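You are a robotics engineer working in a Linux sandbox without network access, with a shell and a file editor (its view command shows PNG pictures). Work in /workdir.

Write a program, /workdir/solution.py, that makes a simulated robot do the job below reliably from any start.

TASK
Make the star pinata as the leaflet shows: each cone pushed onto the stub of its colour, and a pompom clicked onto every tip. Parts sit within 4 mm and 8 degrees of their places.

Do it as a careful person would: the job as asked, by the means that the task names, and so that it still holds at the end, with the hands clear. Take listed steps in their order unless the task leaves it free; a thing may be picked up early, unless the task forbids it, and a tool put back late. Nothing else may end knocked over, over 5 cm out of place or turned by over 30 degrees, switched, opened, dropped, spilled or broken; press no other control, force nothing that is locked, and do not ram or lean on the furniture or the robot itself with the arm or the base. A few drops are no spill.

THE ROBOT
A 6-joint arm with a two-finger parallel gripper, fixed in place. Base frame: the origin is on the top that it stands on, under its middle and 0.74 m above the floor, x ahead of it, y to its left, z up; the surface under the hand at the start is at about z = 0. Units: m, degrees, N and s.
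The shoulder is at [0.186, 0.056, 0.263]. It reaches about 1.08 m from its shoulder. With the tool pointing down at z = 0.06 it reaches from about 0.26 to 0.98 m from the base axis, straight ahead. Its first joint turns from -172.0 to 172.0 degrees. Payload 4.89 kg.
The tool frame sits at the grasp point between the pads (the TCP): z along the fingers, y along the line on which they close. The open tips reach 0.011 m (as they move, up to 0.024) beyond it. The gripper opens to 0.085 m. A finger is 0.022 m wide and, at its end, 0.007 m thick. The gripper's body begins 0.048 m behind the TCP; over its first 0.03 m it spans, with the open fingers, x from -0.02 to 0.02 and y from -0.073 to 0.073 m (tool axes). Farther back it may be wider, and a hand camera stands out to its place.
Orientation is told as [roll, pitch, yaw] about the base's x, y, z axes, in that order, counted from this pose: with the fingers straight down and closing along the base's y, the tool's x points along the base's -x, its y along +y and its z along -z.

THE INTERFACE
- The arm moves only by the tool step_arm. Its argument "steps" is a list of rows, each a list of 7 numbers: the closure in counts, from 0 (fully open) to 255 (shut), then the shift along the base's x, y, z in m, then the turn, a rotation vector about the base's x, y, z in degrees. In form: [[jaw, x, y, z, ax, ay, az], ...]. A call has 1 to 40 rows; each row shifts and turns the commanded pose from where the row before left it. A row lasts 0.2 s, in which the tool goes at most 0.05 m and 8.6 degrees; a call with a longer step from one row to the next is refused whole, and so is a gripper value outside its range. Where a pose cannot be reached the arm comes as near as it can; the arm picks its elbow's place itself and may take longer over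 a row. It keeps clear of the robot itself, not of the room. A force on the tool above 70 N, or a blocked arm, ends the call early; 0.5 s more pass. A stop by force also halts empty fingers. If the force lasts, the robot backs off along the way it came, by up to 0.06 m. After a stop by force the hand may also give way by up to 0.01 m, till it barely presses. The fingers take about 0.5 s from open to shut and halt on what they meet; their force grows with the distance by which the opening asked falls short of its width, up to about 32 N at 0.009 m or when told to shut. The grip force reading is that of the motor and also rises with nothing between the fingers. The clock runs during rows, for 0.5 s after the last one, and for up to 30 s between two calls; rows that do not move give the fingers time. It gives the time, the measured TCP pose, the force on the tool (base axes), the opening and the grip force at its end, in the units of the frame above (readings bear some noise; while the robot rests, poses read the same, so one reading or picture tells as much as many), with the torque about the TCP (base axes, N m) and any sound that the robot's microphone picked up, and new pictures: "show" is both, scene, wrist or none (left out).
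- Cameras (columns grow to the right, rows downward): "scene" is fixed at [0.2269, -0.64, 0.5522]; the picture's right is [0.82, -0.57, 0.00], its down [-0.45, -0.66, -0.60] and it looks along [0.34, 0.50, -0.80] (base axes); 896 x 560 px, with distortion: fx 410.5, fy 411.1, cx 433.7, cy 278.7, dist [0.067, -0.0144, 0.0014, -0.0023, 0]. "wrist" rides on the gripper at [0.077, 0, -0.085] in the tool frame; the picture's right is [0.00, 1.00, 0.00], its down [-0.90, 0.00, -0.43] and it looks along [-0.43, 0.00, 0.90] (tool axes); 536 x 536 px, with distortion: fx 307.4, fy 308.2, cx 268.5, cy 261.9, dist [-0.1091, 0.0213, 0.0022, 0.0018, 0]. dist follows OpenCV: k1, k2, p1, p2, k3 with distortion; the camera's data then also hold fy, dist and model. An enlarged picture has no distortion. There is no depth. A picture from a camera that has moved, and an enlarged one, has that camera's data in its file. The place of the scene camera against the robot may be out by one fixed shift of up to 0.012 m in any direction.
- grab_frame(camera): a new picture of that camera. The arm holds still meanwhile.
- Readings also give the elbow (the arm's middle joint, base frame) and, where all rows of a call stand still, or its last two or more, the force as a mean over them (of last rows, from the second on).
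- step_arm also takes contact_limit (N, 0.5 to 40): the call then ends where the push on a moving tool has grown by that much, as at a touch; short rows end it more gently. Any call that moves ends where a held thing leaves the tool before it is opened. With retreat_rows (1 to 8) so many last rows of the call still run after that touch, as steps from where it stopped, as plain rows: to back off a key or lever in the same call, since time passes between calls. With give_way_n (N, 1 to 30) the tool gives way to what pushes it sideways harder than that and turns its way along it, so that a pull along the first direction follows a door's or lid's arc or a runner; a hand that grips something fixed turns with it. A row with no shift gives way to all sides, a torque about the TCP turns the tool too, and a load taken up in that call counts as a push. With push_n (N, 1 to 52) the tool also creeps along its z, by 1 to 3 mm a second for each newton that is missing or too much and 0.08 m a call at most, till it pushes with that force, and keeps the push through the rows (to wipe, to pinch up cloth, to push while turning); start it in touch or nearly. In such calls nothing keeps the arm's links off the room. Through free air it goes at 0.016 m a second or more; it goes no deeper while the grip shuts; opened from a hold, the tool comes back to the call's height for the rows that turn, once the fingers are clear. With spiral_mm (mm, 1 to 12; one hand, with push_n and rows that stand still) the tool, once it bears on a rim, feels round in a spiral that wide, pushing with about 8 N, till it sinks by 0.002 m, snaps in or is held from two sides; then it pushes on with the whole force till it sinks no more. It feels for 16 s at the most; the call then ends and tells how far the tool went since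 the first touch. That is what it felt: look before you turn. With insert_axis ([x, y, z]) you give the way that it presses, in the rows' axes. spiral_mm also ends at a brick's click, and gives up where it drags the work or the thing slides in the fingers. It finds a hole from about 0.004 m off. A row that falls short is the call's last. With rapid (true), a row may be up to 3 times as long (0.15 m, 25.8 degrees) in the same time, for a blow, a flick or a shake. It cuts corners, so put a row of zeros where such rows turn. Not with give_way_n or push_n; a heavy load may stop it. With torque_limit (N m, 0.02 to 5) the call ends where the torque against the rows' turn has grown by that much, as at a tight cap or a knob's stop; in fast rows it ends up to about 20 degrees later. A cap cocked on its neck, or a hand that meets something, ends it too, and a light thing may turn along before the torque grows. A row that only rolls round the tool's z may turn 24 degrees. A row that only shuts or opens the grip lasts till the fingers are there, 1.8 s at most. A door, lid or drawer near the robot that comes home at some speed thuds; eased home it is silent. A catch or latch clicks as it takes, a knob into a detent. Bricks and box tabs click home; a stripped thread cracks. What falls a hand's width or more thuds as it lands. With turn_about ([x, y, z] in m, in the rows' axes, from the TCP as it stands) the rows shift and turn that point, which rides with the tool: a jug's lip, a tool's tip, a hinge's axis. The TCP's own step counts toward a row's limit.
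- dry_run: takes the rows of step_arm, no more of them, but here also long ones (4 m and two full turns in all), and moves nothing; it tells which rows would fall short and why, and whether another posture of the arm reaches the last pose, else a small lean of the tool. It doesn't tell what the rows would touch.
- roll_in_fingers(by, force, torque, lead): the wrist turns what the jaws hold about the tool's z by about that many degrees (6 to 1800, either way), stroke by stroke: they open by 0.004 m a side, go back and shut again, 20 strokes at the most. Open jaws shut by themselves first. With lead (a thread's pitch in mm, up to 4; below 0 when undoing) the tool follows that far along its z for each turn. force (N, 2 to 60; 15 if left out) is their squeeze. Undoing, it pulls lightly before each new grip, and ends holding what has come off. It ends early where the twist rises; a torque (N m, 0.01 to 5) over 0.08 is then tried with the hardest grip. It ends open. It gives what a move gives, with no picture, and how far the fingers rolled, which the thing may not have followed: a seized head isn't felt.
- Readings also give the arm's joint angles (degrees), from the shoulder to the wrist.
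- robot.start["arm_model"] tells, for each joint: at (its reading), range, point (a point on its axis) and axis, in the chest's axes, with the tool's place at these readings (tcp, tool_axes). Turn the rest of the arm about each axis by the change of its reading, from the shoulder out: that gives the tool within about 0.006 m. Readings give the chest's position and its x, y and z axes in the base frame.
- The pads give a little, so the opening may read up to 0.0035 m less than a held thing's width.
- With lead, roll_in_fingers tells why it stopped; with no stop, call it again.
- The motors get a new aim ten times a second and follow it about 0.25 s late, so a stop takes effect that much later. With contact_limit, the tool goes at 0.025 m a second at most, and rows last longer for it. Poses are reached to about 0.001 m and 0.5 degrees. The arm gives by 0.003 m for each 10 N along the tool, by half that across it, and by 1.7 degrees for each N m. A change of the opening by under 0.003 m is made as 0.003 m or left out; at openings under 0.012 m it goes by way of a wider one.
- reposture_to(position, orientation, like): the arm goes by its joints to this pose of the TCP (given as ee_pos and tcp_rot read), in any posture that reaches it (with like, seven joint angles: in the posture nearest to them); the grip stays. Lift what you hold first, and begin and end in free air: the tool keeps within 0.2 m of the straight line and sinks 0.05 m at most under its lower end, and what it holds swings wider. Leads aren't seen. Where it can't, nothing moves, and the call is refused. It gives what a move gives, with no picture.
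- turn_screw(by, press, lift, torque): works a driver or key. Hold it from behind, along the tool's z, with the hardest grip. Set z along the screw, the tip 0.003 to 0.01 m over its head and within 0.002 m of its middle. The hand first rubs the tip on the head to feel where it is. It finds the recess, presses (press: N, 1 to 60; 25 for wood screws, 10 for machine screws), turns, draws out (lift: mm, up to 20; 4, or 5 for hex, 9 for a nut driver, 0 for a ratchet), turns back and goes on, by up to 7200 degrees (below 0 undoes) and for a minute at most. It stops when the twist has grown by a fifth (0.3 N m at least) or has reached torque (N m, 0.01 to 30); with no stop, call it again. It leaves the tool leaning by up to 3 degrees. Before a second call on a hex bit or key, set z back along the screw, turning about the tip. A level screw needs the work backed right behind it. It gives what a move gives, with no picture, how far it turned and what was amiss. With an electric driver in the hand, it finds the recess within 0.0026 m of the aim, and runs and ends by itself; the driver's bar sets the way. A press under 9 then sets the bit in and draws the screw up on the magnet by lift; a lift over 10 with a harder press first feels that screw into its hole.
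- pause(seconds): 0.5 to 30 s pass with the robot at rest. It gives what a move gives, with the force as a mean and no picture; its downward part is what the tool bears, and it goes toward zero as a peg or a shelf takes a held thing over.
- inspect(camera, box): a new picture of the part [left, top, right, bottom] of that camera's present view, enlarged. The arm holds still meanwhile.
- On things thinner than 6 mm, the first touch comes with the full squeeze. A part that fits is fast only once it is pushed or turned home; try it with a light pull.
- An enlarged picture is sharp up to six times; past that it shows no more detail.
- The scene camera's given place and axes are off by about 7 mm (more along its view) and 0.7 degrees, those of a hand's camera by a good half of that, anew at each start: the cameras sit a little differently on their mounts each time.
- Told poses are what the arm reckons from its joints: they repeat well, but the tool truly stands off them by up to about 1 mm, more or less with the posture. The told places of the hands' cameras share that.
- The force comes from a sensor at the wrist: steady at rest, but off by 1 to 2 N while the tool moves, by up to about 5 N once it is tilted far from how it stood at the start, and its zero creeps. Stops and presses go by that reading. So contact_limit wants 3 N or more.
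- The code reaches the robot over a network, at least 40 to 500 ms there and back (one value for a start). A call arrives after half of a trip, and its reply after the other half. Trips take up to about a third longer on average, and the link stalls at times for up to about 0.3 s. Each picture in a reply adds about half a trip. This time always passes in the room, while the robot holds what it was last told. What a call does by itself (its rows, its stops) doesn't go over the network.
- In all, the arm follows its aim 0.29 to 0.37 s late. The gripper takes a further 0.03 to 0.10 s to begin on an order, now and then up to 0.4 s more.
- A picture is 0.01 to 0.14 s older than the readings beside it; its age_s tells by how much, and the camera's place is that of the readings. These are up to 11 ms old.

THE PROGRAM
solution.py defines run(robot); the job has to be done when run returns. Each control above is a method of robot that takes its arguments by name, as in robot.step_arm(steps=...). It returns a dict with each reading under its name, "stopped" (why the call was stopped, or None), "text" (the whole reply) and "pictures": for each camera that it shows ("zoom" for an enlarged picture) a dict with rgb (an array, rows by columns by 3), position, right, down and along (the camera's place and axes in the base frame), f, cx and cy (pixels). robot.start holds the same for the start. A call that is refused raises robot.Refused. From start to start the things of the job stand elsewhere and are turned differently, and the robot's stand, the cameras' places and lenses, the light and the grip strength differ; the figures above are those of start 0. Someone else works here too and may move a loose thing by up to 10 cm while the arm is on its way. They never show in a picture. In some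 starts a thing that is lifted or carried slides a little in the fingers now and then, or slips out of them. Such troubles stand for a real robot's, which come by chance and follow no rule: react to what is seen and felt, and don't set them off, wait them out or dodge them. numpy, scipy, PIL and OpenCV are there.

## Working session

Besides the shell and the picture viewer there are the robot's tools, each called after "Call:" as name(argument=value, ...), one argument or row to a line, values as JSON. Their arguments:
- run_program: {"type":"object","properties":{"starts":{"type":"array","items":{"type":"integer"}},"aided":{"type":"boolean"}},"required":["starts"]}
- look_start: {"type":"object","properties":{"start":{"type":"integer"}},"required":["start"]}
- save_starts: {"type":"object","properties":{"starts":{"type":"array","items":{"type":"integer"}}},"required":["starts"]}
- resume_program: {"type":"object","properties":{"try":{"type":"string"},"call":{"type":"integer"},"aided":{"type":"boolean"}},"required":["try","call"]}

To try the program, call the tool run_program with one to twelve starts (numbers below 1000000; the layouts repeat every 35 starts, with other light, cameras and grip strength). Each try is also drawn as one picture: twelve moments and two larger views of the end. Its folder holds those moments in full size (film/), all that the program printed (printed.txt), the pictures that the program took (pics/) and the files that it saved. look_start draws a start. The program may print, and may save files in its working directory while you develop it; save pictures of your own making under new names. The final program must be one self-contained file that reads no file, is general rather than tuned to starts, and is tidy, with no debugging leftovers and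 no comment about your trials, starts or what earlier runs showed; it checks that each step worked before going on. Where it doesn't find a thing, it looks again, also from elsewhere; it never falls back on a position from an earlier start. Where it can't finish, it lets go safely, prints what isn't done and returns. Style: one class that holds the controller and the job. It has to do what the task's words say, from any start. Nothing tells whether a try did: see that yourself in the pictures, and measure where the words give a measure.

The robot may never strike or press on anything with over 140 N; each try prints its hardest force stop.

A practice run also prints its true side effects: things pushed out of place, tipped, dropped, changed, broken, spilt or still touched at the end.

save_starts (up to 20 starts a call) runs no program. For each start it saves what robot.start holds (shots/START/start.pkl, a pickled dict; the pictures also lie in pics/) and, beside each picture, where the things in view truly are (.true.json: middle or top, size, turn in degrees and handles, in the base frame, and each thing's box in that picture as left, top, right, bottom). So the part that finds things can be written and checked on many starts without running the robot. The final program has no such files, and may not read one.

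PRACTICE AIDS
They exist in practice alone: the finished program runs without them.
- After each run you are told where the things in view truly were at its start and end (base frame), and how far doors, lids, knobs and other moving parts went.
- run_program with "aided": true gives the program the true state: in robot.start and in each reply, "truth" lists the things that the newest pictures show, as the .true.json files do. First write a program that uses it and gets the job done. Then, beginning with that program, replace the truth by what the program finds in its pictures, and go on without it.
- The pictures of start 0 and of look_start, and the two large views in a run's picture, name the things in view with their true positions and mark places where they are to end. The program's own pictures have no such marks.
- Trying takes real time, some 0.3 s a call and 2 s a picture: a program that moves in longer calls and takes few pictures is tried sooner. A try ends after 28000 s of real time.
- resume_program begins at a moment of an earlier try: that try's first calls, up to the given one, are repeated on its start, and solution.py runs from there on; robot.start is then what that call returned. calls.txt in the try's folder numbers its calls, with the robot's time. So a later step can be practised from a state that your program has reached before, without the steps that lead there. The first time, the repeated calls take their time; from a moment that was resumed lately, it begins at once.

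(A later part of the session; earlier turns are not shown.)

View /workdir/tmp/slips_final.png

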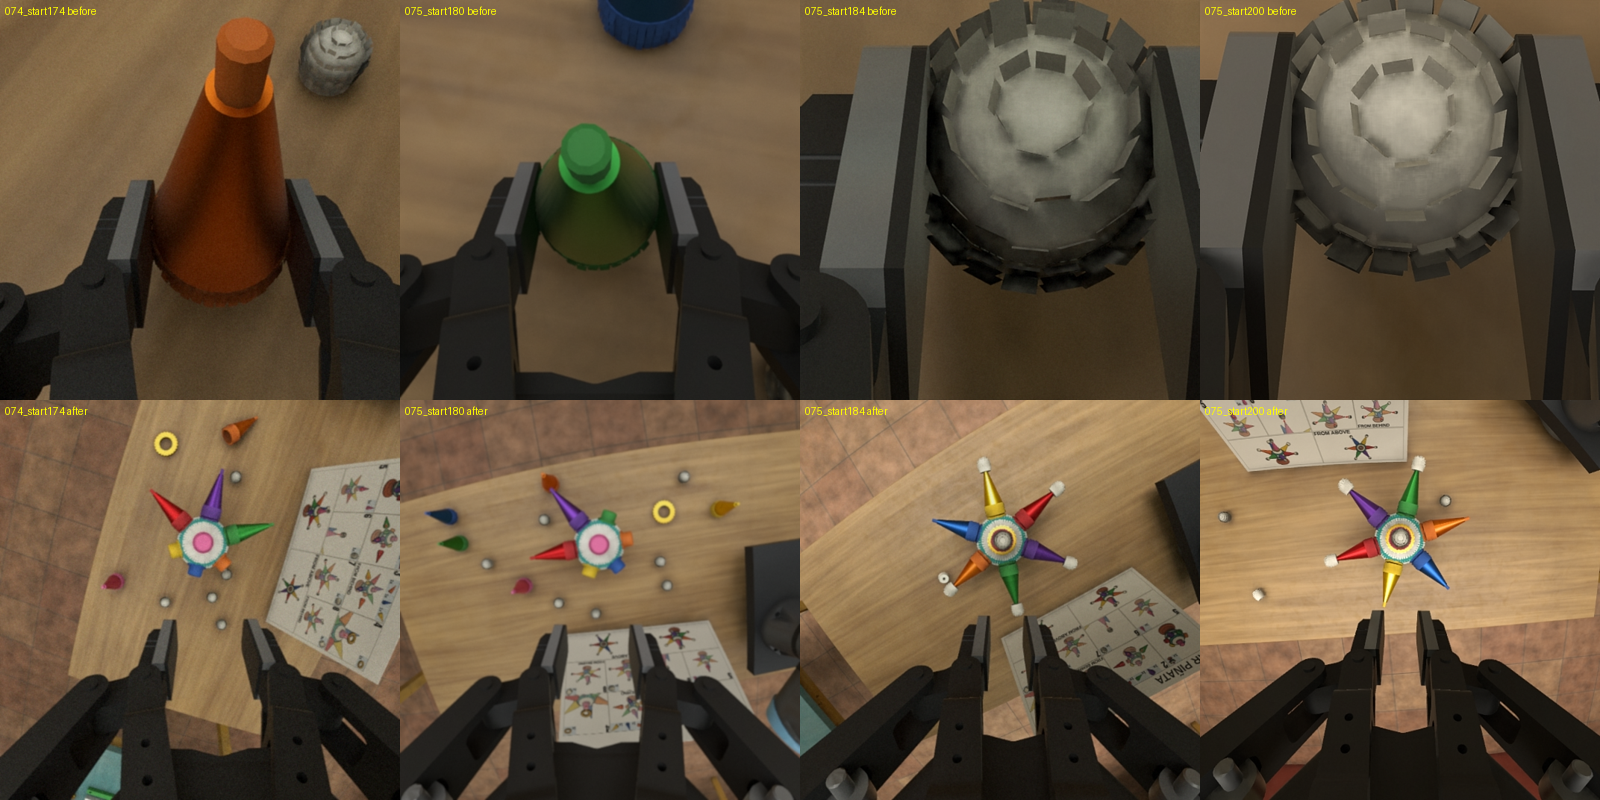

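```bash
cd /workdir && cmp solution.py runs/075_start200/solution.py && cmp solution.py runs/074_start166/solution.py && python -m py_compile solution.py && echo "identical to the tested file"
```

```text
identical to the tested file
```

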